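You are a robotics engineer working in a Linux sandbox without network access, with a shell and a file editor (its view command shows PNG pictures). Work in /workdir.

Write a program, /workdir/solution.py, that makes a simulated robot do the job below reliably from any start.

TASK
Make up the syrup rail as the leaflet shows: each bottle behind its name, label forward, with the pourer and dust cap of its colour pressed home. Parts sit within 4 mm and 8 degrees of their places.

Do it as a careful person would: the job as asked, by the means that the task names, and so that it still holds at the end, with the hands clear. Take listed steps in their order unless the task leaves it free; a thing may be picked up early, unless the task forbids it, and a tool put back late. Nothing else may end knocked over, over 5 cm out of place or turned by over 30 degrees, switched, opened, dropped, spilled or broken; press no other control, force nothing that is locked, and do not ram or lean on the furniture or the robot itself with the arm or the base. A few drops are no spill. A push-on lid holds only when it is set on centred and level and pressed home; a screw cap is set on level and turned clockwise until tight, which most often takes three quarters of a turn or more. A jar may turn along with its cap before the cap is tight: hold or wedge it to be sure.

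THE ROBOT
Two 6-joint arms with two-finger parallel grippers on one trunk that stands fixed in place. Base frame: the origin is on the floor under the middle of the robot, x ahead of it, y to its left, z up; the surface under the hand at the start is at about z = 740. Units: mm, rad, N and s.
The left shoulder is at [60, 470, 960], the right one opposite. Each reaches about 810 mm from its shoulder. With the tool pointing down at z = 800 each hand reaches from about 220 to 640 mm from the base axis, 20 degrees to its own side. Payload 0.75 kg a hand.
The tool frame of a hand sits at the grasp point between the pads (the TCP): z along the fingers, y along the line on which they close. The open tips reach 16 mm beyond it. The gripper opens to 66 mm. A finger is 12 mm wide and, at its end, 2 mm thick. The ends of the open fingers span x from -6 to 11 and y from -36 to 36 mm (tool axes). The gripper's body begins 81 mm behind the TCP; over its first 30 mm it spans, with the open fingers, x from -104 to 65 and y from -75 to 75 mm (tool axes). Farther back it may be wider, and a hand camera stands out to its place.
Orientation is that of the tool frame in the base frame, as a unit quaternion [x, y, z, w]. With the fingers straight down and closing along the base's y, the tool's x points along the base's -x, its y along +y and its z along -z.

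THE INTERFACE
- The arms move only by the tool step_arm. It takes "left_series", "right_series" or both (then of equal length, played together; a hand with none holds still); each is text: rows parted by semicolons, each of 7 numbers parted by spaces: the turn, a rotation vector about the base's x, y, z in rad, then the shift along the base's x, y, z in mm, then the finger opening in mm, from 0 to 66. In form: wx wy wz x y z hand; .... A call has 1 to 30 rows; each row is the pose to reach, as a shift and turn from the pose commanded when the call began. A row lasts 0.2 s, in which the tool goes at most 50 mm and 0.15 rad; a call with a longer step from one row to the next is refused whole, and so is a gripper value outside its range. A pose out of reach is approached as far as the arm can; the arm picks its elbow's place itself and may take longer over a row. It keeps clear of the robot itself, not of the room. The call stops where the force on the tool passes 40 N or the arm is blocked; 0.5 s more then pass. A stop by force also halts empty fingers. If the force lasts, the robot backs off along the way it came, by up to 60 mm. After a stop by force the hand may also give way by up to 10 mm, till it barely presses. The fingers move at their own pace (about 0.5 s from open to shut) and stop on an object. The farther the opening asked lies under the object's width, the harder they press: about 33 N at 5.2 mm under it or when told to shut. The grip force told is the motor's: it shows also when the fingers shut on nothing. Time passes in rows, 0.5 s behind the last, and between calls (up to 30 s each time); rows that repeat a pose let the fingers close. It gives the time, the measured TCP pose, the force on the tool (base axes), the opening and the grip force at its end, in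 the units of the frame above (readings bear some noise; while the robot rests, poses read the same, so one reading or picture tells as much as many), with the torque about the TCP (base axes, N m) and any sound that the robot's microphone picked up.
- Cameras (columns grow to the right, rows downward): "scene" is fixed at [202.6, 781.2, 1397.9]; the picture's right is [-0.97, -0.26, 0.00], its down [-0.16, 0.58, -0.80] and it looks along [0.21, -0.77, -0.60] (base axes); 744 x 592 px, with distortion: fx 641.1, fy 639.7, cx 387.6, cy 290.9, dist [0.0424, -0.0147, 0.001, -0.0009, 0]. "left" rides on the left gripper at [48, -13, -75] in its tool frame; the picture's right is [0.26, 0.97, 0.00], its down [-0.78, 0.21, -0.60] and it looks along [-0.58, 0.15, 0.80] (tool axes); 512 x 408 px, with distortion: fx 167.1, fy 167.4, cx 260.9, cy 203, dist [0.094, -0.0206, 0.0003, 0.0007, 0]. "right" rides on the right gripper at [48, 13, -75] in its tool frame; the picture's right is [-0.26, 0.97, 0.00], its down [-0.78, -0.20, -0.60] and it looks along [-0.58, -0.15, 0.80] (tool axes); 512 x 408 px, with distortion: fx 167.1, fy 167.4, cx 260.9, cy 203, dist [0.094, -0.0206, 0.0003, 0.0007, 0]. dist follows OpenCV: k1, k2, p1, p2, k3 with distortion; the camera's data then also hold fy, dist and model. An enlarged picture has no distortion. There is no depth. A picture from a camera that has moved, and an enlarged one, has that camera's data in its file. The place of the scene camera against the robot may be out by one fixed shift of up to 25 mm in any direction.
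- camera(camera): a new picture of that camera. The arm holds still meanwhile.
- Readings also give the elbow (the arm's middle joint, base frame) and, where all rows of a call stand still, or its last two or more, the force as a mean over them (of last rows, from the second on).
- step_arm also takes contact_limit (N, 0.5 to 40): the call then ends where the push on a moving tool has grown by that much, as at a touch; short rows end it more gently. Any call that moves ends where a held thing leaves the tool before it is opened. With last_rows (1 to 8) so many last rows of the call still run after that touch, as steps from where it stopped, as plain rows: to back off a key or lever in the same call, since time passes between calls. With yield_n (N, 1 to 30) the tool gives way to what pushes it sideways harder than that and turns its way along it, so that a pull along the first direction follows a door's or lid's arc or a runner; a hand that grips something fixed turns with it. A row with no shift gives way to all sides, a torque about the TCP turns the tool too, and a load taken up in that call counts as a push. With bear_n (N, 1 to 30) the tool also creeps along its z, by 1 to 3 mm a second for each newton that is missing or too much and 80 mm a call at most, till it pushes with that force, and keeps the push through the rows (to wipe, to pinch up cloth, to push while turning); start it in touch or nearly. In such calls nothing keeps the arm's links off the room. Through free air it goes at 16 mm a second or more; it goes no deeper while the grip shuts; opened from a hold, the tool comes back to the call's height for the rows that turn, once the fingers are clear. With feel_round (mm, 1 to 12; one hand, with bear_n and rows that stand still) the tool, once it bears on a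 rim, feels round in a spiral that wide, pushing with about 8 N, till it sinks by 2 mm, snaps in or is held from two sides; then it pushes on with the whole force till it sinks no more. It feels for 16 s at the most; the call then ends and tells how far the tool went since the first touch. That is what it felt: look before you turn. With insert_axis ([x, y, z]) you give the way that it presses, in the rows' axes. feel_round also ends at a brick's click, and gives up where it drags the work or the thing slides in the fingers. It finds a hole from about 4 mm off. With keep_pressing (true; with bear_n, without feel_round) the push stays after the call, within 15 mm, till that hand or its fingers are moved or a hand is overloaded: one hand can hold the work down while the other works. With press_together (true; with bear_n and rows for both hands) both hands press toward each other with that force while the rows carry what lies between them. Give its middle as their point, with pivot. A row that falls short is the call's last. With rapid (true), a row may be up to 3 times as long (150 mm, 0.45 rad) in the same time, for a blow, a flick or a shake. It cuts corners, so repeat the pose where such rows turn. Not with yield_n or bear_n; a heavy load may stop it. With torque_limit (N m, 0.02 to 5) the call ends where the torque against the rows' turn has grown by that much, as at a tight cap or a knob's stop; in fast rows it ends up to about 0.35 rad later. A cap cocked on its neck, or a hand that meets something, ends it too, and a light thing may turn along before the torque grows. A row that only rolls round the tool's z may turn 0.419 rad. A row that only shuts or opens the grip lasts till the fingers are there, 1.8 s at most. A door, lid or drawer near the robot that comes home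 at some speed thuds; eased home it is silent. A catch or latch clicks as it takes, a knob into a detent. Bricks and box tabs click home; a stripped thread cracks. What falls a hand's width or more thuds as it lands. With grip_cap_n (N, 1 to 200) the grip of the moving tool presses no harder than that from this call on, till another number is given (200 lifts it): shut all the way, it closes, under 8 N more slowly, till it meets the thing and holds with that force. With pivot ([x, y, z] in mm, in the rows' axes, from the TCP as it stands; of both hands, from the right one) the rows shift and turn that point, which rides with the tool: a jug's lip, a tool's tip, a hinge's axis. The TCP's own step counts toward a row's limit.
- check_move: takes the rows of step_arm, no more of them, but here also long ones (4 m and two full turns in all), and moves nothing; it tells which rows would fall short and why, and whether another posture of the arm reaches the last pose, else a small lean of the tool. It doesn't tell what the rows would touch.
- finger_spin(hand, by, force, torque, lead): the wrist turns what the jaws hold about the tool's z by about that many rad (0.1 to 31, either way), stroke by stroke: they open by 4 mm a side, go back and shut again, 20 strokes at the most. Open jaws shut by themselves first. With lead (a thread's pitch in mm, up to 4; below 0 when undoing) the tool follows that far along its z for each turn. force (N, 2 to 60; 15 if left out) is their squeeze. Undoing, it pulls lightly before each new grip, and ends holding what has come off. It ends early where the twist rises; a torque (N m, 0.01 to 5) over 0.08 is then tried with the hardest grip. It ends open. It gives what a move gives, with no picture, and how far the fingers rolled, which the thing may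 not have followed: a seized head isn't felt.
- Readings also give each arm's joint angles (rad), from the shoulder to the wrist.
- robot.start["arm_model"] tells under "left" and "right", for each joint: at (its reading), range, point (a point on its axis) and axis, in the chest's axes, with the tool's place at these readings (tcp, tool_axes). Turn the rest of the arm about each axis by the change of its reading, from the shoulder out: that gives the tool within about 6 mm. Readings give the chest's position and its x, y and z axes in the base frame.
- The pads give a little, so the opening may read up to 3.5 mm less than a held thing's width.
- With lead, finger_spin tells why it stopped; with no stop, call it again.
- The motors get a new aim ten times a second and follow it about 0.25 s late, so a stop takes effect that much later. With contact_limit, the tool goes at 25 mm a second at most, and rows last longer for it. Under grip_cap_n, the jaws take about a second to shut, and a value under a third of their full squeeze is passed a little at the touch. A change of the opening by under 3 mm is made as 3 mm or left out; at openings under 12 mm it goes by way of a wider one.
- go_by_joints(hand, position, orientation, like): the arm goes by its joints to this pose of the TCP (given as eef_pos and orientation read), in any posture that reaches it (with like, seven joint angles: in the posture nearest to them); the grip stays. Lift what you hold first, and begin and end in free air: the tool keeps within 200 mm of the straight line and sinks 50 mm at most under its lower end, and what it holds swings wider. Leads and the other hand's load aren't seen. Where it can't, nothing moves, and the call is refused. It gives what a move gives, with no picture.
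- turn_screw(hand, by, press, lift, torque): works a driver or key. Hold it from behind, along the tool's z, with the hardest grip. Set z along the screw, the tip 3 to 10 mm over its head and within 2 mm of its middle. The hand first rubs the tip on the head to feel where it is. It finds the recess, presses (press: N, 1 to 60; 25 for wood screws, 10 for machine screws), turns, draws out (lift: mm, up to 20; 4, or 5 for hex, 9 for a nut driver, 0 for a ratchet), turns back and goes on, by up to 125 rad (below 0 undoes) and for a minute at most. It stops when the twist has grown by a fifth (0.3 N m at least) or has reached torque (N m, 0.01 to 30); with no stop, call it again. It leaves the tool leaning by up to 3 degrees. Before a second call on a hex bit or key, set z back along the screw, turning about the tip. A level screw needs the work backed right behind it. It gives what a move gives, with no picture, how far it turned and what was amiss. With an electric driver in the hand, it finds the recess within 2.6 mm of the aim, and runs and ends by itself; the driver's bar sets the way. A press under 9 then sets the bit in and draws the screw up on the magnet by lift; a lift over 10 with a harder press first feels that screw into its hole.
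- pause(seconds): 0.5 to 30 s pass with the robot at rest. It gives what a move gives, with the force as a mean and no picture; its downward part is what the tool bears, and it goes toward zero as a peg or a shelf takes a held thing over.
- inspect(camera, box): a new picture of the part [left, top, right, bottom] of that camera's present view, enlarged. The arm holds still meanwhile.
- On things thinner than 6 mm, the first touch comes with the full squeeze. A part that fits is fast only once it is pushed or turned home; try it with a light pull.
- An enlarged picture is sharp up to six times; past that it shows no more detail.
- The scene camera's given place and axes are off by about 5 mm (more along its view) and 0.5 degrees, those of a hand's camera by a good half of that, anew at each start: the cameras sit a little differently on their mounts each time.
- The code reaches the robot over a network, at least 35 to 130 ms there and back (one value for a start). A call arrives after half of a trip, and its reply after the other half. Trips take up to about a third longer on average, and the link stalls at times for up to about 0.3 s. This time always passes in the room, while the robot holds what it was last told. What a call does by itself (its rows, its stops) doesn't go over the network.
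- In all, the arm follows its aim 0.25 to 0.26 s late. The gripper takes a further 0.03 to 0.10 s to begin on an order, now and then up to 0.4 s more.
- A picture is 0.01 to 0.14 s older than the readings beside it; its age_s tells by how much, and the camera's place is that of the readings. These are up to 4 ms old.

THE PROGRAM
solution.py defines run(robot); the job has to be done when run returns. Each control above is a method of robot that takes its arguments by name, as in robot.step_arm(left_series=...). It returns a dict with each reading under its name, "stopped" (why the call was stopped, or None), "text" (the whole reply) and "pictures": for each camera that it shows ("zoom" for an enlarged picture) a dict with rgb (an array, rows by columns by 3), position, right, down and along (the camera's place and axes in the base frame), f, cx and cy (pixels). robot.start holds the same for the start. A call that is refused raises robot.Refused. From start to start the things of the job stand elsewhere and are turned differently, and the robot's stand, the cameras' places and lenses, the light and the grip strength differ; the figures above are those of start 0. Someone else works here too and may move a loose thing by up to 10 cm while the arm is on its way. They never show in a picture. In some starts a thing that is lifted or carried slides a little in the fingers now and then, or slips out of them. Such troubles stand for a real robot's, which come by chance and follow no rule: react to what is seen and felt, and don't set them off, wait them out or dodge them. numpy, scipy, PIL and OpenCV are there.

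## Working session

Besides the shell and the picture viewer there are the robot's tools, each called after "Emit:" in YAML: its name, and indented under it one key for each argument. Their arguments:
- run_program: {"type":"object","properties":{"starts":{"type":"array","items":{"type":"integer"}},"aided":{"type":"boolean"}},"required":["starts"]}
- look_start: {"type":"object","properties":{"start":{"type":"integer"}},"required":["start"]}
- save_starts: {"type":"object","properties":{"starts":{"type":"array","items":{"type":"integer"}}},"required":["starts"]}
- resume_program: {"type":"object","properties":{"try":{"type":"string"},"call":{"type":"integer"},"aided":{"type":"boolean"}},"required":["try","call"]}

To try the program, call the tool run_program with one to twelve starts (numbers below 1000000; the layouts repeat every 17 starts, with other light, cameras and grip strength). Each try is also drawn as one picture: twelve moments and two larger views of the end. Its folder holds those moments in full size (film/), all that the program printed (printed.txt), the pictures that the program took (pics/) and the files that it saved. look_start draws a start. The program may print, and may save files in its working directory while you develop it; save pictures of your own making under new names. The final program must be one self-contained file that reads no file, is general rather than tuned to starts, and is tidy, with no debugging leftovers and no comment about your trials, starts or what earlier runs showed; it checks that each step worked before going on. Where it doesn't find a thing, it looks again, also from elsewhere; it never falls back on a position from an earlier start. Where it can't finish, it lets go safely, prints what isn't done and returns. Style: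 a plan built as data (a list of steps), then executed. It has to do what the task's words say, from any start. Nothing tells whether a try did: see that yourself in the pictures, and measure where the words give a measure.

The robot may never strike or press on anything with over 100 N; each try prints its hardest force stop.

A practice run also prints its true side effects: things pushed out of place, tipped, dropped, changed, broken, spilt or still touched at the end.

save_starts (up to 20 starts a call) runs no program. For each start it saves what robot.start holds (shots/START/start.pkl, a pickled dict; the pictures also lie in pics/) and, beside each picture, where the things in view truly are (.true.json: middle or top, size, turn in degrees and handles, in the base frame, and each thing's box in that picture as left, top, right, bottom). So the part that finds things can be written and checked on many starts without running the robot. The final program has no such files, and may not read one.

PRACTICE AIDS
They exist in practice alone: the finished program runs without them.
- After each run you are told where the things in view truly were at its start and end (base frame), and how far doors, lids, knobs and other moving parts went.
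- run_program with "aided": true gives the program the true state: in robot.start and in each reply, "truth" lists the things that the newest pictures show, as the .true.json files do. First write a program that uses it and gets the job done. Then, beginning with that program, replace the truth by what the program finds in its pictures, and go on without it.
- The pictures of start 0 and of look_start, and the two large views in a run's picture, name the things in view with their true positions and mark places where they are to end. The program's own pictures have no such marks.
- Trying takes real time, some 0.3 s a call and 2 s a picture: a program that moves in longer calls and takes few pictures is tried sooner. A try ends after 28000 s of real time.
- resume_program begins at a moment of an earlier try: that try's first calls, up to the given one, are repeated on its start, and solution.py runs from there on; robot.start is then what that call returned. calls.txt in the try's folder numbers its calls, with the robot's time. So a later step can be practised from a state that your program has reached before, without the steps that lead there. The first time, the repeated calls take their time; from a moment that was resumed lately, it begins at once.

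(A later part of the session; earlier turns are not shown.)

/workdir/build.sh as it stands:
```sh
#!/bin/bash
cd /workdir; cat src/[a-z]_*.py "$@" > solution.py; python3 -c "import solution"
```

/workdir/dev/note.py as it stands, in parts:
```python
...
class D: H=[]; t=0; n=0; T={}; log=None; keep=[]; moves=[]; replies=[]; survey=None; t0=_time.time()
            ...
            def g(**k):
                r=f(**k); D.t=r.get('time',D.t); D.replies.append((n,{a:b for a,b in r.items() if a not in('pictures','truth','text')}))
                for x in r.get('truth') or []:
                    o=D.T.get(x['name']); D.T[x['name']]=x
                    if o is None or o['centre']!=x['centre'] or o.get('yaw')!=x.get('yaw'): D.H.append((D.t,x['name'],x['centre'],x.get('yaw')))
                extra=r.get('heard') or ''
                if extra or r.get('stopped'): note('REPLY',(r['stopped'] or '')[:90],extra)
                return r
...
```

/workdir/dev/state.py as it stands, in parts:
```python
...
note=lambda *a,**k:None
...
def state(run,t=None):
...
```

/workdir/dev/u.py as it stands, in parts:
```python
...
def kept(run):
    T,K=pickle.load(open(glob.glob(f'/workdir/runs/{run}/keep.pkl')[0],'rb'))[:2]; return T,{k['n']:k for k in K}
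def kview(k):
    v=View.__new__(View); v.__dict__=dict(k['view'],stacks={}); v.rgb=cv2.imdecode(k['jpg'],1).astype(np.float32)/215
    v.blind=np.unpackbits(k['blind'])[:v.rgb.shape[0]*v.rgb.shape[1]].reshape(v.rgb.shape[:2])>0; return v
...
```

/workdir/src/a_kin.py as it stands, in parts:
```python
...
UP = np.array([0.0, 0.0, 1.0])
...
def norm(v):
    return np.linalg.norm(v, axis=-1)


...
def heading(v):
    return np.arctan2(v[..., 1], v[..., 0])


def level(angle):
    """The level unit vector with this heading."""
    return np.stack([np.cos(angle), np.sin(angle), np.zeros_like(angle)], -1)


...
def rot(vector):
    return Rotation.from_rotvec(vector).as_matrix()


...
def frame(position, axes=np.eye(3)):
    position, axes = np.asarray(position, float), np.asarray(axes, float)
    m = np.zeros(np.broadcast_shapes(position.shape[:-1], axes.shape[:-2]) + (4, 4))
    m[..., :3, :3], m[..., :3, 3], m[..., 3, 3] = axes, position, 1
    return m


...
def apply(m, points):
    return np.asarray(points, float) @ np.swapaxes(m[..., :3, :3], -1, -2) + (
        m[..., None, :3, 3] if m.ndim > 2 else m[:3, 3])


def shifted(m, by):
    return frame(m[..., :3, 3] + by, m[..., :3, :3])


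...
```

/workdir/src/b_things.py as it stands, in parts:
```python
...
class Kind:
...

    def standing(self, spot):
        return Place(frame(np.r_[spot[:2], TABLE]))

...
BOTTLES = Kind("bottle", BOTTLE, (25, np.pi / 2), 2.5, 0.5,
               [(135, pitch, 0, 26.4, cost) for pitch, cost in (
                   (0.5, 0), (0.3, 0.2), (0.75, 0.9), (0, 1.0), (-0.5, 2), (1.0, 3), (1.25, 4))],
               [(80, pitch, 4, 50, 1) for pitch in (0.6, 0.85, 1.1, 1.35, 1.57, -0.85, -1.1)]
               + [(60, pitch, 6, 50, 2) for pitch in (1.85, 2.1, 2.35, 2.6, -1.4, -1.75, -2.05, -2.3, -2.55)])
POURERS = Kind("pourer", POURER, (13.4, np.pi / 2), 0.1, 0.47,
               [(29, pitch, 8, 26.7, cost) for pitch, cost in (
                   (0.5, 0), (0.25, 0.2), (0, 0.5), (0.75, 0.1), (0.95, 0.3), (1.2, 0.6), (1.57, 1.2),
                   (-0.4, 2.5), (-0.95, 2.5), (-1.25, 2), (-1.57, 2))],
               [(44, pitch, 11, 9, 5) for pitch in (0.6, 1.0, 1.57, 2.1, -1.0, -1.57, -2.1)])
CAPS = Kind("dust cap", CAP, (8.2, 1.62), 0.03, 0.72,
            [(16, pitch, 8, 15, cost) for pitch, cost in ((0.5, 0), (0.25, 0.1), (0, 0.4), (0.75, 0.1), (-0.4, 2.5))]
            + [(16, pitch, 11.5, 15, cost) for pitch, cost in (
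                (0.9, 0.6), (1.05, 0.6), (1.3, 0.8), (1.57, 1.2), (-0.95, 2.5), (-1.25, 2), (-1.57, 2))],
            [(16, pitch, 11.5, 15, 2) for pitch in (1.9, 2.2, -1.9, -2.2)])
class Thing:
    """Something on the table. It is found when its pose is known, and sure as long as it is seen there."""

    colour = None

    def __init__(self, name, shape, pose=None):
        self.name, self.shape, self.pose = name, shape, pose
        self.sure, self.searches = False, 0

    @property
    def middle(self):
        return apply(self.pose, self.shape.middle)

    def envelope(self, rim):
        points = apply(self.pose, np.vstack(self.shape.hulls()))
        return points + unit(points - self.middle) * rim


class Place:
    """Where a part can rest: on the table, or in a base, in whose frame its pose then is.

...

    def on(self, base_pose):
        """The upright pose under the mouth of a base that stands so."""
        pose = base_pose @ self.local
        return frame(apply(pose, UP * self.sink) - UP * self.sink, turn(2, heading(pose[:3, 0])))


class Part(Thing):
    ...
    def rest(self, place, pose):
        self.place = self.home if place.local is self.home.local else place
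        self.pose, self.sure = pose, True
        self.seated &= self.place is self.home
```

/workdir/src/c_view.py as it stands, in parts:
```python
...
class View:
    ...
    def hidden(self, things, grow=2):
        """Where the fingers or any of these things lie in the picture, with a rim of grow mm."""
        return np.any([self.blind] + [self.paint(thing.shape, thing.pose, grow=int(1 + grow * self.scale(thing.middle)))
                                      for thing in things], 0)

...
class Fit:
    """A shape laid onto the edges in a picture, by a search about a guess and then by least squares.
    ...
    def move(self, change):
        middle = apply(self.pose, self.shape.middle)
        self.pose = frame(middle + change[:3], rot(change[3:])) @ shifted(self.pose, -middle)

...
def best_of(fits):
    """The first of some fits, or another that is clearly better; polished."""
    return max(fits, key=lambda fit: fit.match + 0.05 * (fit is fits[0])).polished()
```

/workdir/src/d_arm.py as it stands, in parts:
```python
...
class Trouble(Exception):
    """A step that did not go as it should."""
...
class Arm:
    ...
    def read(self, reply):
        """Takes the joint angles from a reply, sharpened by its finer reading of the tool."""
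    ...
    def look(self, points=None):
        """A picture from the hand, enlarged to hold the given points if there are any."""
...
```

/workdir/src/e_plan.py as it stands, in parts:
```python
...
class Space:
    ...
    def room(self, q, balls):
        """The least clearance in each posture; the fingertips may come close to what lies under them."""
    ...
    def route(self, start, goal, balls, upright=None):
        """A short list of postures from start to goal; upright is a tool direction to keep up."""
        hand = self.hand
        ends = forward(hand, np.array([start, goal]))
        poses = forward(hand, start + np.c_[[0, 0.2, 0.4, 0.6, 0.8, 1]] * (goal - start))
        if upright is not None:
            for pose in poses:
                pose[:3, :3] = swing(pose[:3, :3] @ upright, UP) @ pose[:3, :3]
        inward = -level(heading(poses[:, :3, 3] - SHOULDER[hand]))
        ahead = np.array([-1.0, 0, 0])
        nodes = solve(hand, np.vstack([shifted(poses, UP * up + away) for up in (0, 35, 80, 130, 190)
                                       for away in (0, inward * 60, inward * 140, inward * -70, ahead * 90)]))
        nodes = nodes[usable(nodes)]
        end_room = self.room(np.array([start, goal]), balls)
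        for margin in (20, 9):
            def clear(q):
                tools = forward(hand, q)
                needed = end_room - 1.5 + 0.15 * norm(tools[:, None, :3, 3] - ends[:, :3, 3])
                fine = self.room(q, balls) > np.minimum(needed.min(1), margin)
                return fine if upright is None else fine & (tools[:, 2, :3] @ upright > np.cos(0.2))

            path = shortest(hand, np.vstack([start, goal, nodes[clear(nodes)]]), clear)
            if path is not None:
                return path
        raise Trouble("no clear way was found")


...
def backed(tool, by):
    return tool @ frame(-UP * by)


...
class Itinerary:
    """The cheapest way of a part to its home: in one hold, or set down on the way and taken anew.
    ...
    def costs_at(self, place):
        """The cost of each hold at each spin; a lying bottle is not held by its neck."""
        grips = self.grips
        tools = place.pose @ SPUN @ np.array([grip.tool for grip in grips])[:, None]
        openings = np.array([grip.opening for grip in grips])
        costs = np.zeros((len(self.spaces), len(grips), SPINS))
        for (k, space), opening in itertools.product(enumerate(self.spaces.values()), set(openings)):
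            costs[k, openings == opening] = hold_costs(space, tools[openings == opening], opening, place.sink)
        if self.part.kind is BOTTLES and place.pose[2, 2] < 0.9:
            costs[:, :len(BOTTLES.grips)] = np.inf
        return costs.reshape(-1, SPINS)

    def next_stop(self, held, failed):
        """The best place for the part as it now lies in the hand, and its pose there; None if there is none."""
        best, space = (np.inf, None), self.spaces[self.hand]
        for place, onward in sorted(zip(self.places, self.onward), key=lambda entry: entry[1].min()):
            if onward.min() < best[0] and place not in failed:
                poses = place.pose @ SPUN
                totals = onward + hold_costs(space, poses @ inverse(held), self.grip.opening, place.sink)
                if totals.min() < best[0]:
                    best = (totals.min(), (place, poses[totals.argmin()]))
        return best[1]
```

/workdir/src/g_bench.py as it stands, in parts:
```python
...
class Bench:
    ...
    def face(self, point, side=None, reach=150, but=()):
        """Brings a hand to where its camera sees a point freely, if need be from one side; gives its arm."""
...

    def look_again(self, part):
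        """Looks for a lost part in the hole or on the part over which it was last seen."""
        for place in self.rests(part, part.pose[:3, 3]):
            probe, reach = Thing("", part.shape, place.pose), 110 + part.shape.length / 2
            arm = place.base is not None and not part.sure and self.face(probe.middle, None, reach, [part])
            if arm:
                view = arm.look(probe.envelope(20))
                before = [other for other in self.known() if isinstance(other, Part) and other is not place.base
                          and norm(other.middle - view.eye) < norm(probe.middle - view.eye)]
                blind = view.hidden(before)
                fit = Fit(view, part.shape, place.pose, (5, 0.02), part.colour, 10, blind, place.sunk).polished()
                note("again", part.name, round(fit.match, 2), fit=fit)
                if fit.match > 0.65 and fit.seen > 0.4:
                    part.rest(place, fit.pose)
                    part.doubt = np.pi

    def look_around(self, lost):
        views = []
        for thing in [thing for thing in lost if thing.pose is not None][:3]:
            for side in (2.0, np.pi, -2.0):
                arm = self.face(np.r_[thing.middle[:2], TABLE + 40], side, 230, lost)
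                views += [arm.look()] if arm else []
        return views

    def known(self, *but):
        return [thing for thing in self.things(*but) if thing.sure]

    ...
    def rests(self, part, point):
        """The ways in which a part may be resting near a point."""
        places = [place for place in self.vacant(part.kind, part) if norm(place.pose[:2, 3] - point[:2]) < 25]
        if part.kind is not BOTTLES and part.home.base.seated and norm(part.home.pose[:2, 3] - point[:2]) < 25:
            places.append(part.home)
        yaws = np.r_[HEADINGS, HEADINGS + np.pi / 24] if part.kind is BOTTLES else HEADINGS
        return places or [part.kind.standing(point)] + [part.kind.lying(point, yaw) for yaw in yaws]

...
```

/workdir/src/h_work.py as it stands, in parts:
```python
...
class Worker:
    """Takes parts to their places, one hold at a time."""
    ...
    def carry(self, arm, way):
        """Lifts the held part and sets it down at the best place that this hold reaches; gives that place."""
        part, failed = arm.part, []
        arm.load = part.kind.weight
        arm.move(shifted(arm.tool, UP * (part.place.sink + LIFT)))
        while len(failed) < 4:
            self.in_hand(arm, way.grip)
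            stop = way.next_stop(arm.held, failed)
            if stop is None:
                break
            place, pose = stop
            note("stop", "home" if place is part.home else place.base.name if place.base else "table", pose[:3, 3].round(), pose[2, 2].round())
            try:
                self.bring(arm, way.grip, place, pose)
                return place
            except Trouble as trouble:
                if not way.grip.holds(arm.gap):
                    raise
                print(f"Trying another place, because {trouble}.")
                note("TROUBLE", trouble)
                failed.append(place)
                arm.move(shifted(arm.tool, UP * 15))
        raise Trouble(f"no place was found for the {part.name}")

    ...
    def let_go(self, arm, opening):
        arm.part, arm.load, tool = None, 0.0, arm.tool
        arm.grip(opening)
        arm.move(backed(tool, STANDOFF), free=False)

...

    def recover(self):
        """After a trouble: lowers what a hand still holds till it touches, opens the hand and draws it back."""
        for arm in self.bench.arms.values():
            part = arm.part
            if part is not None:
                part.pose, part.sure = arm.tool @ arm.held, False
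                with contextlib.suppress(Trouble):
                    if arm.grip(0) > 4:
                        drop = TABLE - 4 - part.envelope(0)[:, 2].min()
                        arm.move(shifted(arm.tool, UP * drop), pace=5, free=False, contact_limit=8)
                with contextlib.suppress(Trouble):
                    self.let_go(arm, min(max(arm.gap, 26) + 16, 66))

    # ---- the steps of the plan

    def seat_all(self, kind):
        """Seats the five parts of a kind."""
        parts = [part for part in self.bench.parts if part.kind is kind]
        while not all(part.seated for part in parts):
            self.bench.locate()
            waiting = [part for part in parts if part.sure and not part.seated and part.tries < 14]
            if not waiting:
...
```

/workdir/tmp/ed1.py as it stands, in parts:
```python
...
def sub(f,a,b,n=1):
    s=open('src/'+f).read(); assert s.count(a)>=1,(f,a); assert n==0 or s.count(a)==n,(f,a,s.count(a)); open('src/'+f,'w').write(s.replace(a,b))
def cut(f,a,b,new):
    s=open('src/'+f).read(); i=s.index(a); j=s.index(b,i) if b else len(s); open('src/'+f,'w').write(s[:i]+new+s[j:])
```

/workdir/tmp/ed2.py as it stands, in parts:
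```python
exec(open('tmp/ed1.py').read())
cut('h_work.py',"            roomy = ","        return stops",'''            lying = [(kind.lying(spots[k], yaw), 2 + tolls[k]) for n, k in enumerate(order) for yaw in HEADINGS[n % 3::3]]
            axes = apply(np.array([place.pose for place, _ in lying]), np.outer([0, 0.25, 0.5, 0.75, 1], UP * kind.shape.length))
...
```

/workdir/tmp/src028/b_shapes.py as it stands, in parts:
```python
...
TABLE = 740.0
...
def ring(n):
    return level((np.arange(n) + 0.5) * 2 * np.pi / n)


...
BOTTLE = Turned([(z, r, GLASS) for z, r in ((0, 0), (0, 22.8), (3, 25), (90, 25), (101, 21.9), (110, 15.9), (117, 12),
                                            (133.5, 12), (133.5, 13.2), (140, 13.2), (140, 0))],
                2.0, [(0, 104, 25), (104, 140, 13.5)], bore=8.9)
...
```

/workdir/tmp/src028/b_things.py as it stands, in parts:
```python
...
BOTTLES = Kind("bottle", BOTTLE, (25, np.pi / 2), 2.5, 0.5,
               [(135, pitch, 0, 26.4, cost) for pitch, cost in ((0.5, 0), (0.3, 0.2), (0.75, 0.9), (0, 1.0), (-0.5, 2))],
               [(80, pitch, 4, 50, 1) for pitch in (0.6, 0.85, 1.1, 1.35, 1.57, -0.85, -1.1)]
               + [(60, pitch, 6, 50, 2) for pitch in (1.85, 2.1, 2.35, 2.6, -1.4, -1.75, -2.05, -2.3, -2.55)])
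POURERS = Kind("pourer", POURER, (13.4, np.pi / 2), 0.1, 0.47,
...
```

View /workdir/tmp/a.png

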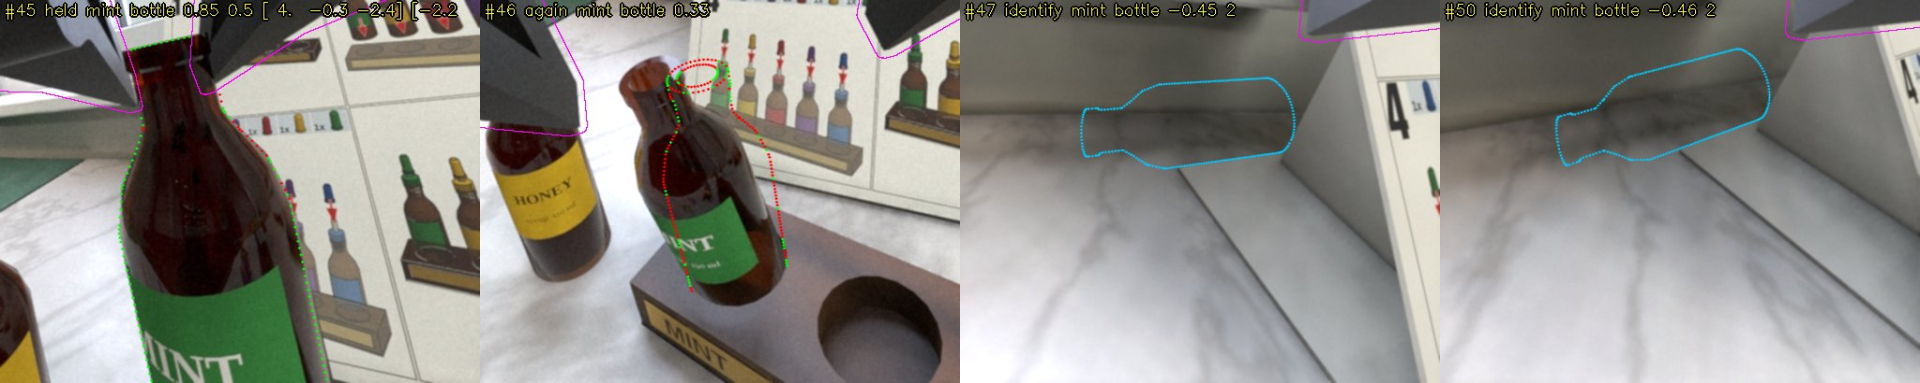

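```bash
cd /workdir; cat > tmp/e2.py <<'EOF'
exec(open('tmp/ed1.py').read())
sub('e_plan.py','''        if self.part.kind is BOTTLES and place.pose[2, 2] < 0.9:
            costs[:, :len(BOTTLES.grips)] = np.inf
''','''        if self.part.kind is BOTTLES:
            costs[:, [grip in BOTTLES.grips and (place.pose[2, 2] < 0.9 or (grip.pitch > 0.9 and place.sink > 0))
                      for grip in grips]] = np.inf
''')
sub('e_plan.py','''"""The cost of each hold at each spin; a lying bottle is not held by its neck."""''','''"""The cost of each hold at each spin.

        A bottle is not held by its neck where it lies, nor with a flat hand, which sees no well, in the rail.
        """''')
sub('e_plan.py','''        best, space = (np.inf, None), self.spaces[self.hand]
        for place, onward in sorted(zip(self.places, self.onward), key=lambda entry: entry[1].min()):
            if onward.min() < best[0] and place not in failed:''','''        best, space = (np.inf, None), self.spaces[self.hand]
        for place, onward in sorted(zip(self.places, self.onward), key=lambda entry: entry[1].min()):
            if onward.min() < best[0] and place not in failed and self.part.kind.suits(self.grip, place):''')
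cut('e_plan.py','        """The cost of each hold at each spin.','        grips = self.grips\n','''        """The cost of each hold at each spin of the part in a place."""
''')
cut('e_plan.py','        if self.part.kind is BOTTLES:\n            costs[:, [grip','        return costs.reshape','''        costs[:, [not self.part.kind.suits(grip, place) for grip in grips]] = np.inf
''')
sub('b_things.py','''    def standing(self, spot):
''','''    def suits(self, grip, place):
        """A bottle's neck is no hold where it lies, and from a flat hand at its neck no well can be seen."""
        by_neck = self is BOTTLES and grip in self.grips
        return not by_neck or (place.pose[2, 2] > 0.9 and (grip.pitch < 0.9 or not place.sink))

    def standing(self, spot):
''')
sub('e_plan.py','''        end_room = self.room(np.array([start, goal]), balls)
''','''        end_room = self.room(np.array([start, goal]), balls)
        least = None if upright is None else min(np.cos(0.2), ends[0, 2, :3] @ upright - 0.01)
''')
sub('e_plan.py','@ upright > np.cos(0.2))','@ upright > least)')
sub('h_work.py','''                arm.move(shifted(arm.tool, UP * 15))
''','''                with contextlib.suppress(Trouble):
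                    arm.move(shifted(arm.tool, UP * 15))
''')
cut('h_work.py','    def recover(self):','    # ---- the steps of the plan','''    def lower(self, arm):
        """Lets a held part down step by step until the hand no longer follows."""
        tool = arm.tool
        for drop in np.arange(6, arm.part.envelope(0)[:, 2].min() - TABLE + 12, 6):
            arm.move(shifted(tool, -UP * drop), pace=5, free=False)
            if tool[2, 3] - arm.tool[2, 3] < drop - 6:
                break

    def recover(self):
        """After a trouble: sets down what a hand still holds, opens the hand and draws it back."""
        for arm in self.bench.arms.values():
            part = arm.part
            if part is not None:
                part.pose, part.sure = arm.tool @ arm.held, False
                with contextlib.suppress(Trouble):
                    if arm.grip(0) > 4:
                        self.lower(arm)
                with contextlib.suppress(Trouble):
                    self.let_go(arm, min(max(arm.gap, 26) + 16, 66))

''')
cut('g_bench.py','    def look_again(self, part):','    def look_around(','''    def look_again(self, part):
        """Looks for a lost part in the hole or on the part over which it was last seen; it may lean there."""
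        for place in self.rests(part, part.pose[:3, 3]):
            probe, reach = Thing("", part.shape, place.pose), 110 + part.shape.length / 2
            arm = place.base is not None and not part.sure and self.face(probe.middle, None, reach, [part])
            if not arm:
                continue
            view = arm.look(probe.envelope(25))
            blind = view.hidden([other for other in self.known() if isinstance(other, Part) and other is not place.base
                                 and norm(other.middle - view.eye) < norm(probe.middle - view.eye)])
            fits = [Fit(view, part.shape, place.pose, (5, 0.02), part.colour, 10, blind, place.sunk)]
            if fits[0].match < 0.8:
                fits += [Fit(view, part.shape, pose, (5, 0.08), part.colour, 8, blind, place.sunk)
                         for pose in place.leaning()]
            fit = best_of(fits)
            note("again", part.name, round(fit.match, 2), round(np.degrees(np.arccos(fit.pose[2, 2]))), fit=fit)
            if fit.match > 0.65 and fit.seen > 0.4:
                part.rest(place if fit.pose[2, 2] > np.cos(0.07) else copy.copy(place).apart(), fit.pose)
                part.doubt = np.pi

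''')
sub('g_bench.py','copy.copy(place).apart()','place.rim')
sub('b_things.py','''    def on(self, base_pose):
''','''    @property
    def rim(self):
        """The place of a part that has not gone in, but leans in the mouth."""
        return Place(shifted(self.local, UP * 6), self.base, self.sink, self.sunk)

    def leaning(self):
        """Poses in which a part may lean in the mouth."""
        return self.rim.pose @ frame(UP * self.sink, rot(ring(8) * 0.17)) @ frame(-UP * self.sink)

    def on(self, base_pose):
''')
EOF
python3 tmp/e2.py; cat > tmp/t.py <<'EOF'
exec(open('dev/state.py').read())
T,K=kept('030_start60')
for n in (46,52):
    k=K[n]; v=kview(k); g=k['fits'][0]['guess']; pl=Place(g,None,22,22)
    fits=[Fit(v,BOTTLE,g,(5,.02),'green',10,False,22)]+[Fit(v,BOTTLE,p,(5,.08),'green',8,False,22) for p in pl.leaning()]
    print([round(float(f.match),2) for f in fits]); f=best_of(fits); print(f.match,np.degrees(np.arccos(f.pose[2,2])),apply(f.pose,BOTTLE.middle)-apply(g,BOTTLE.middle))
b=state('030_start56',600); w=Worker(b); p=[p for p in b.parts if p.name=='berry bottle'][0]
print(p.middle,np.degrees(heading(p.pose[:3,2])),b.leaflet.pose[:3,3],b.zones[0],T['mint bottle'])
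T,K=kept('030_start56'); print(T['berry bottle'])
EOF
OMP_NUM_THREADS=1 python3 tmp/t.py;  python3 dev/pics.py 030_start56 43 51
```

```text
[0.3, 0.86, 0.87, 0.38, 0.3, 0.23, 0.27, 0.2, 0.33]
0.8726415094339622 10.90103450774879 [-10.46   4.71   7.28]
[0.29, 0.27, 0.79, 0.53, 0.46, 0.35, 0.32, 0.23, 0.32]
0.7924528301886793 11.043736482419098 [-9.86  4.91  6.87]
[ 745.74 -198.96  765.  ] -93.83516369472882 [640.1   55.87 740.  ] ((np.float64(824.0), -1200, 700), (1400, 1200, 1600)) {'name': 'mint bottle', 'centre': [591.0, 49.0, 826.0], 'size': [50.0, 50.0, 140.0], 'yaw': -85.0, 'tilt': 10, 'foot_top_z': [751.0, 900.0]}
{'name': 'berry bottle', 'centre': [739.0, -202.0, 763.0], 'size': [50.0, 50.0, 140.0], 'yaw': -94.0, 'tilt': 92, 'foot_top_z': [727.0, 798.0]}
```

View /workdir/tmp/a.png

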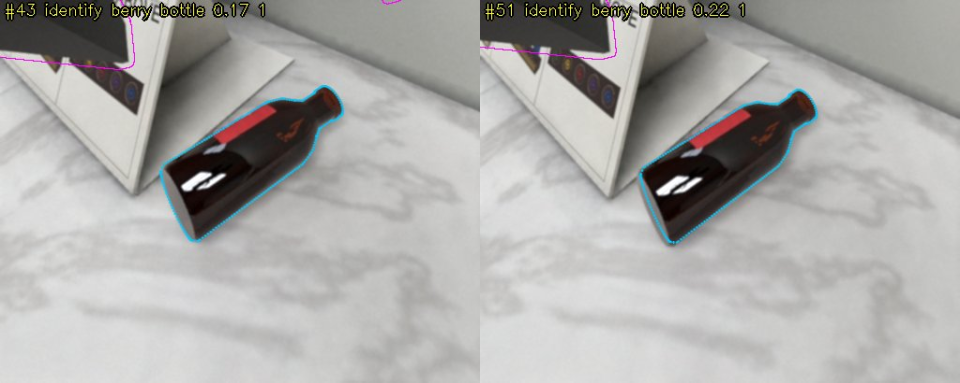

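```bash
cd /workdir; cat > tmp/e2.py <<'EOF'
exec(open('tmp/ed1.py').read())
sub('b_things.py','''(-0.5, 2), (1.0, 3), (1.25, 4))],
''','''(-0.5, 2))]
               + [(125, pitch, 7, 24, cost) for pitch, cost in ((1.0, 3), (1.25, 4))],
''')
EOF
python3 tmp/e2.py; sed -n 45,52p src/b_things.py; cat > dev/far.py <<'EOF'

# practice only: prefers the rare grips at the first pick, and lets parts go over their mouths
_costs_at=Itinerary.costs_at
def costs_at(self,place):
    c=_costs_at(self,place); p=self.part
    if place is self.places[0] and p.tries==0:
        pit=np.abs([g.pitch for _,g in self.holds])
        if p.kind is BOTTLES and p.colour in('yellow','red'): c[pit<(0.9 if p.colour=='yellow' else 1.1)]+=14
    return c
Itinerary.costs_at=costs_at
_enter2=Worker.enter; DONE={}
def enter2(self,arm,place,tool):
    k=arm.part.kind; DONE[k]=DONE.get(k,0)+(place is arm.part.home)
    if DONE[k]==2 and place is arm.part.home:
        r=np.random.default_rng(int(abs(arm.offsets).sum()*1e7))
        off=level(r.uniform(0,7))*{BOTTLES:5,POURERS:1.5,CAPS:1}[k]
        arm.move(shifted(tool,off+UP*(place.sink+{BOTTLES:6,POURERS:-2,CAPS:-4}[k])),pace=4,free=False)
        arm.grip(60); arm.move(backed(arm.tool,60)); arm.grip(0); note('DROP',arm.part.name); arm.look()
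        x=D.T.get(arm.part.name); note('FELL',x and (x['centre'],x['tilt']))
        raise Trouble('dropped')
    return _enter2(self,arm,place,tool)
Worker.enter=enter2
EOF
./build.sh dev/note.py dev/far.py
```

```text
        return [self.lying(spot, yaw, (self.lies[0] + lift, tilt)) for lift in (3, 21)
                for tilt in np.linspace(0, np.pi, 9)
                for yaw in np.linspace(0, 2 * np.pi, 1 + int(20 * np.sin(tilt)), endpoint=False)]


BOTTLES = Kind("bottle", BOTTLE, (25, np.pi / 2), 2.5, 0.5,
               [(135, pitch, 0, 26.4, cost) for pitch, cost in (
                   (0.5, 0), (0.3, 0.2), (0.75, 0.9), (0, 1.0), (-0.5, 2))]
```

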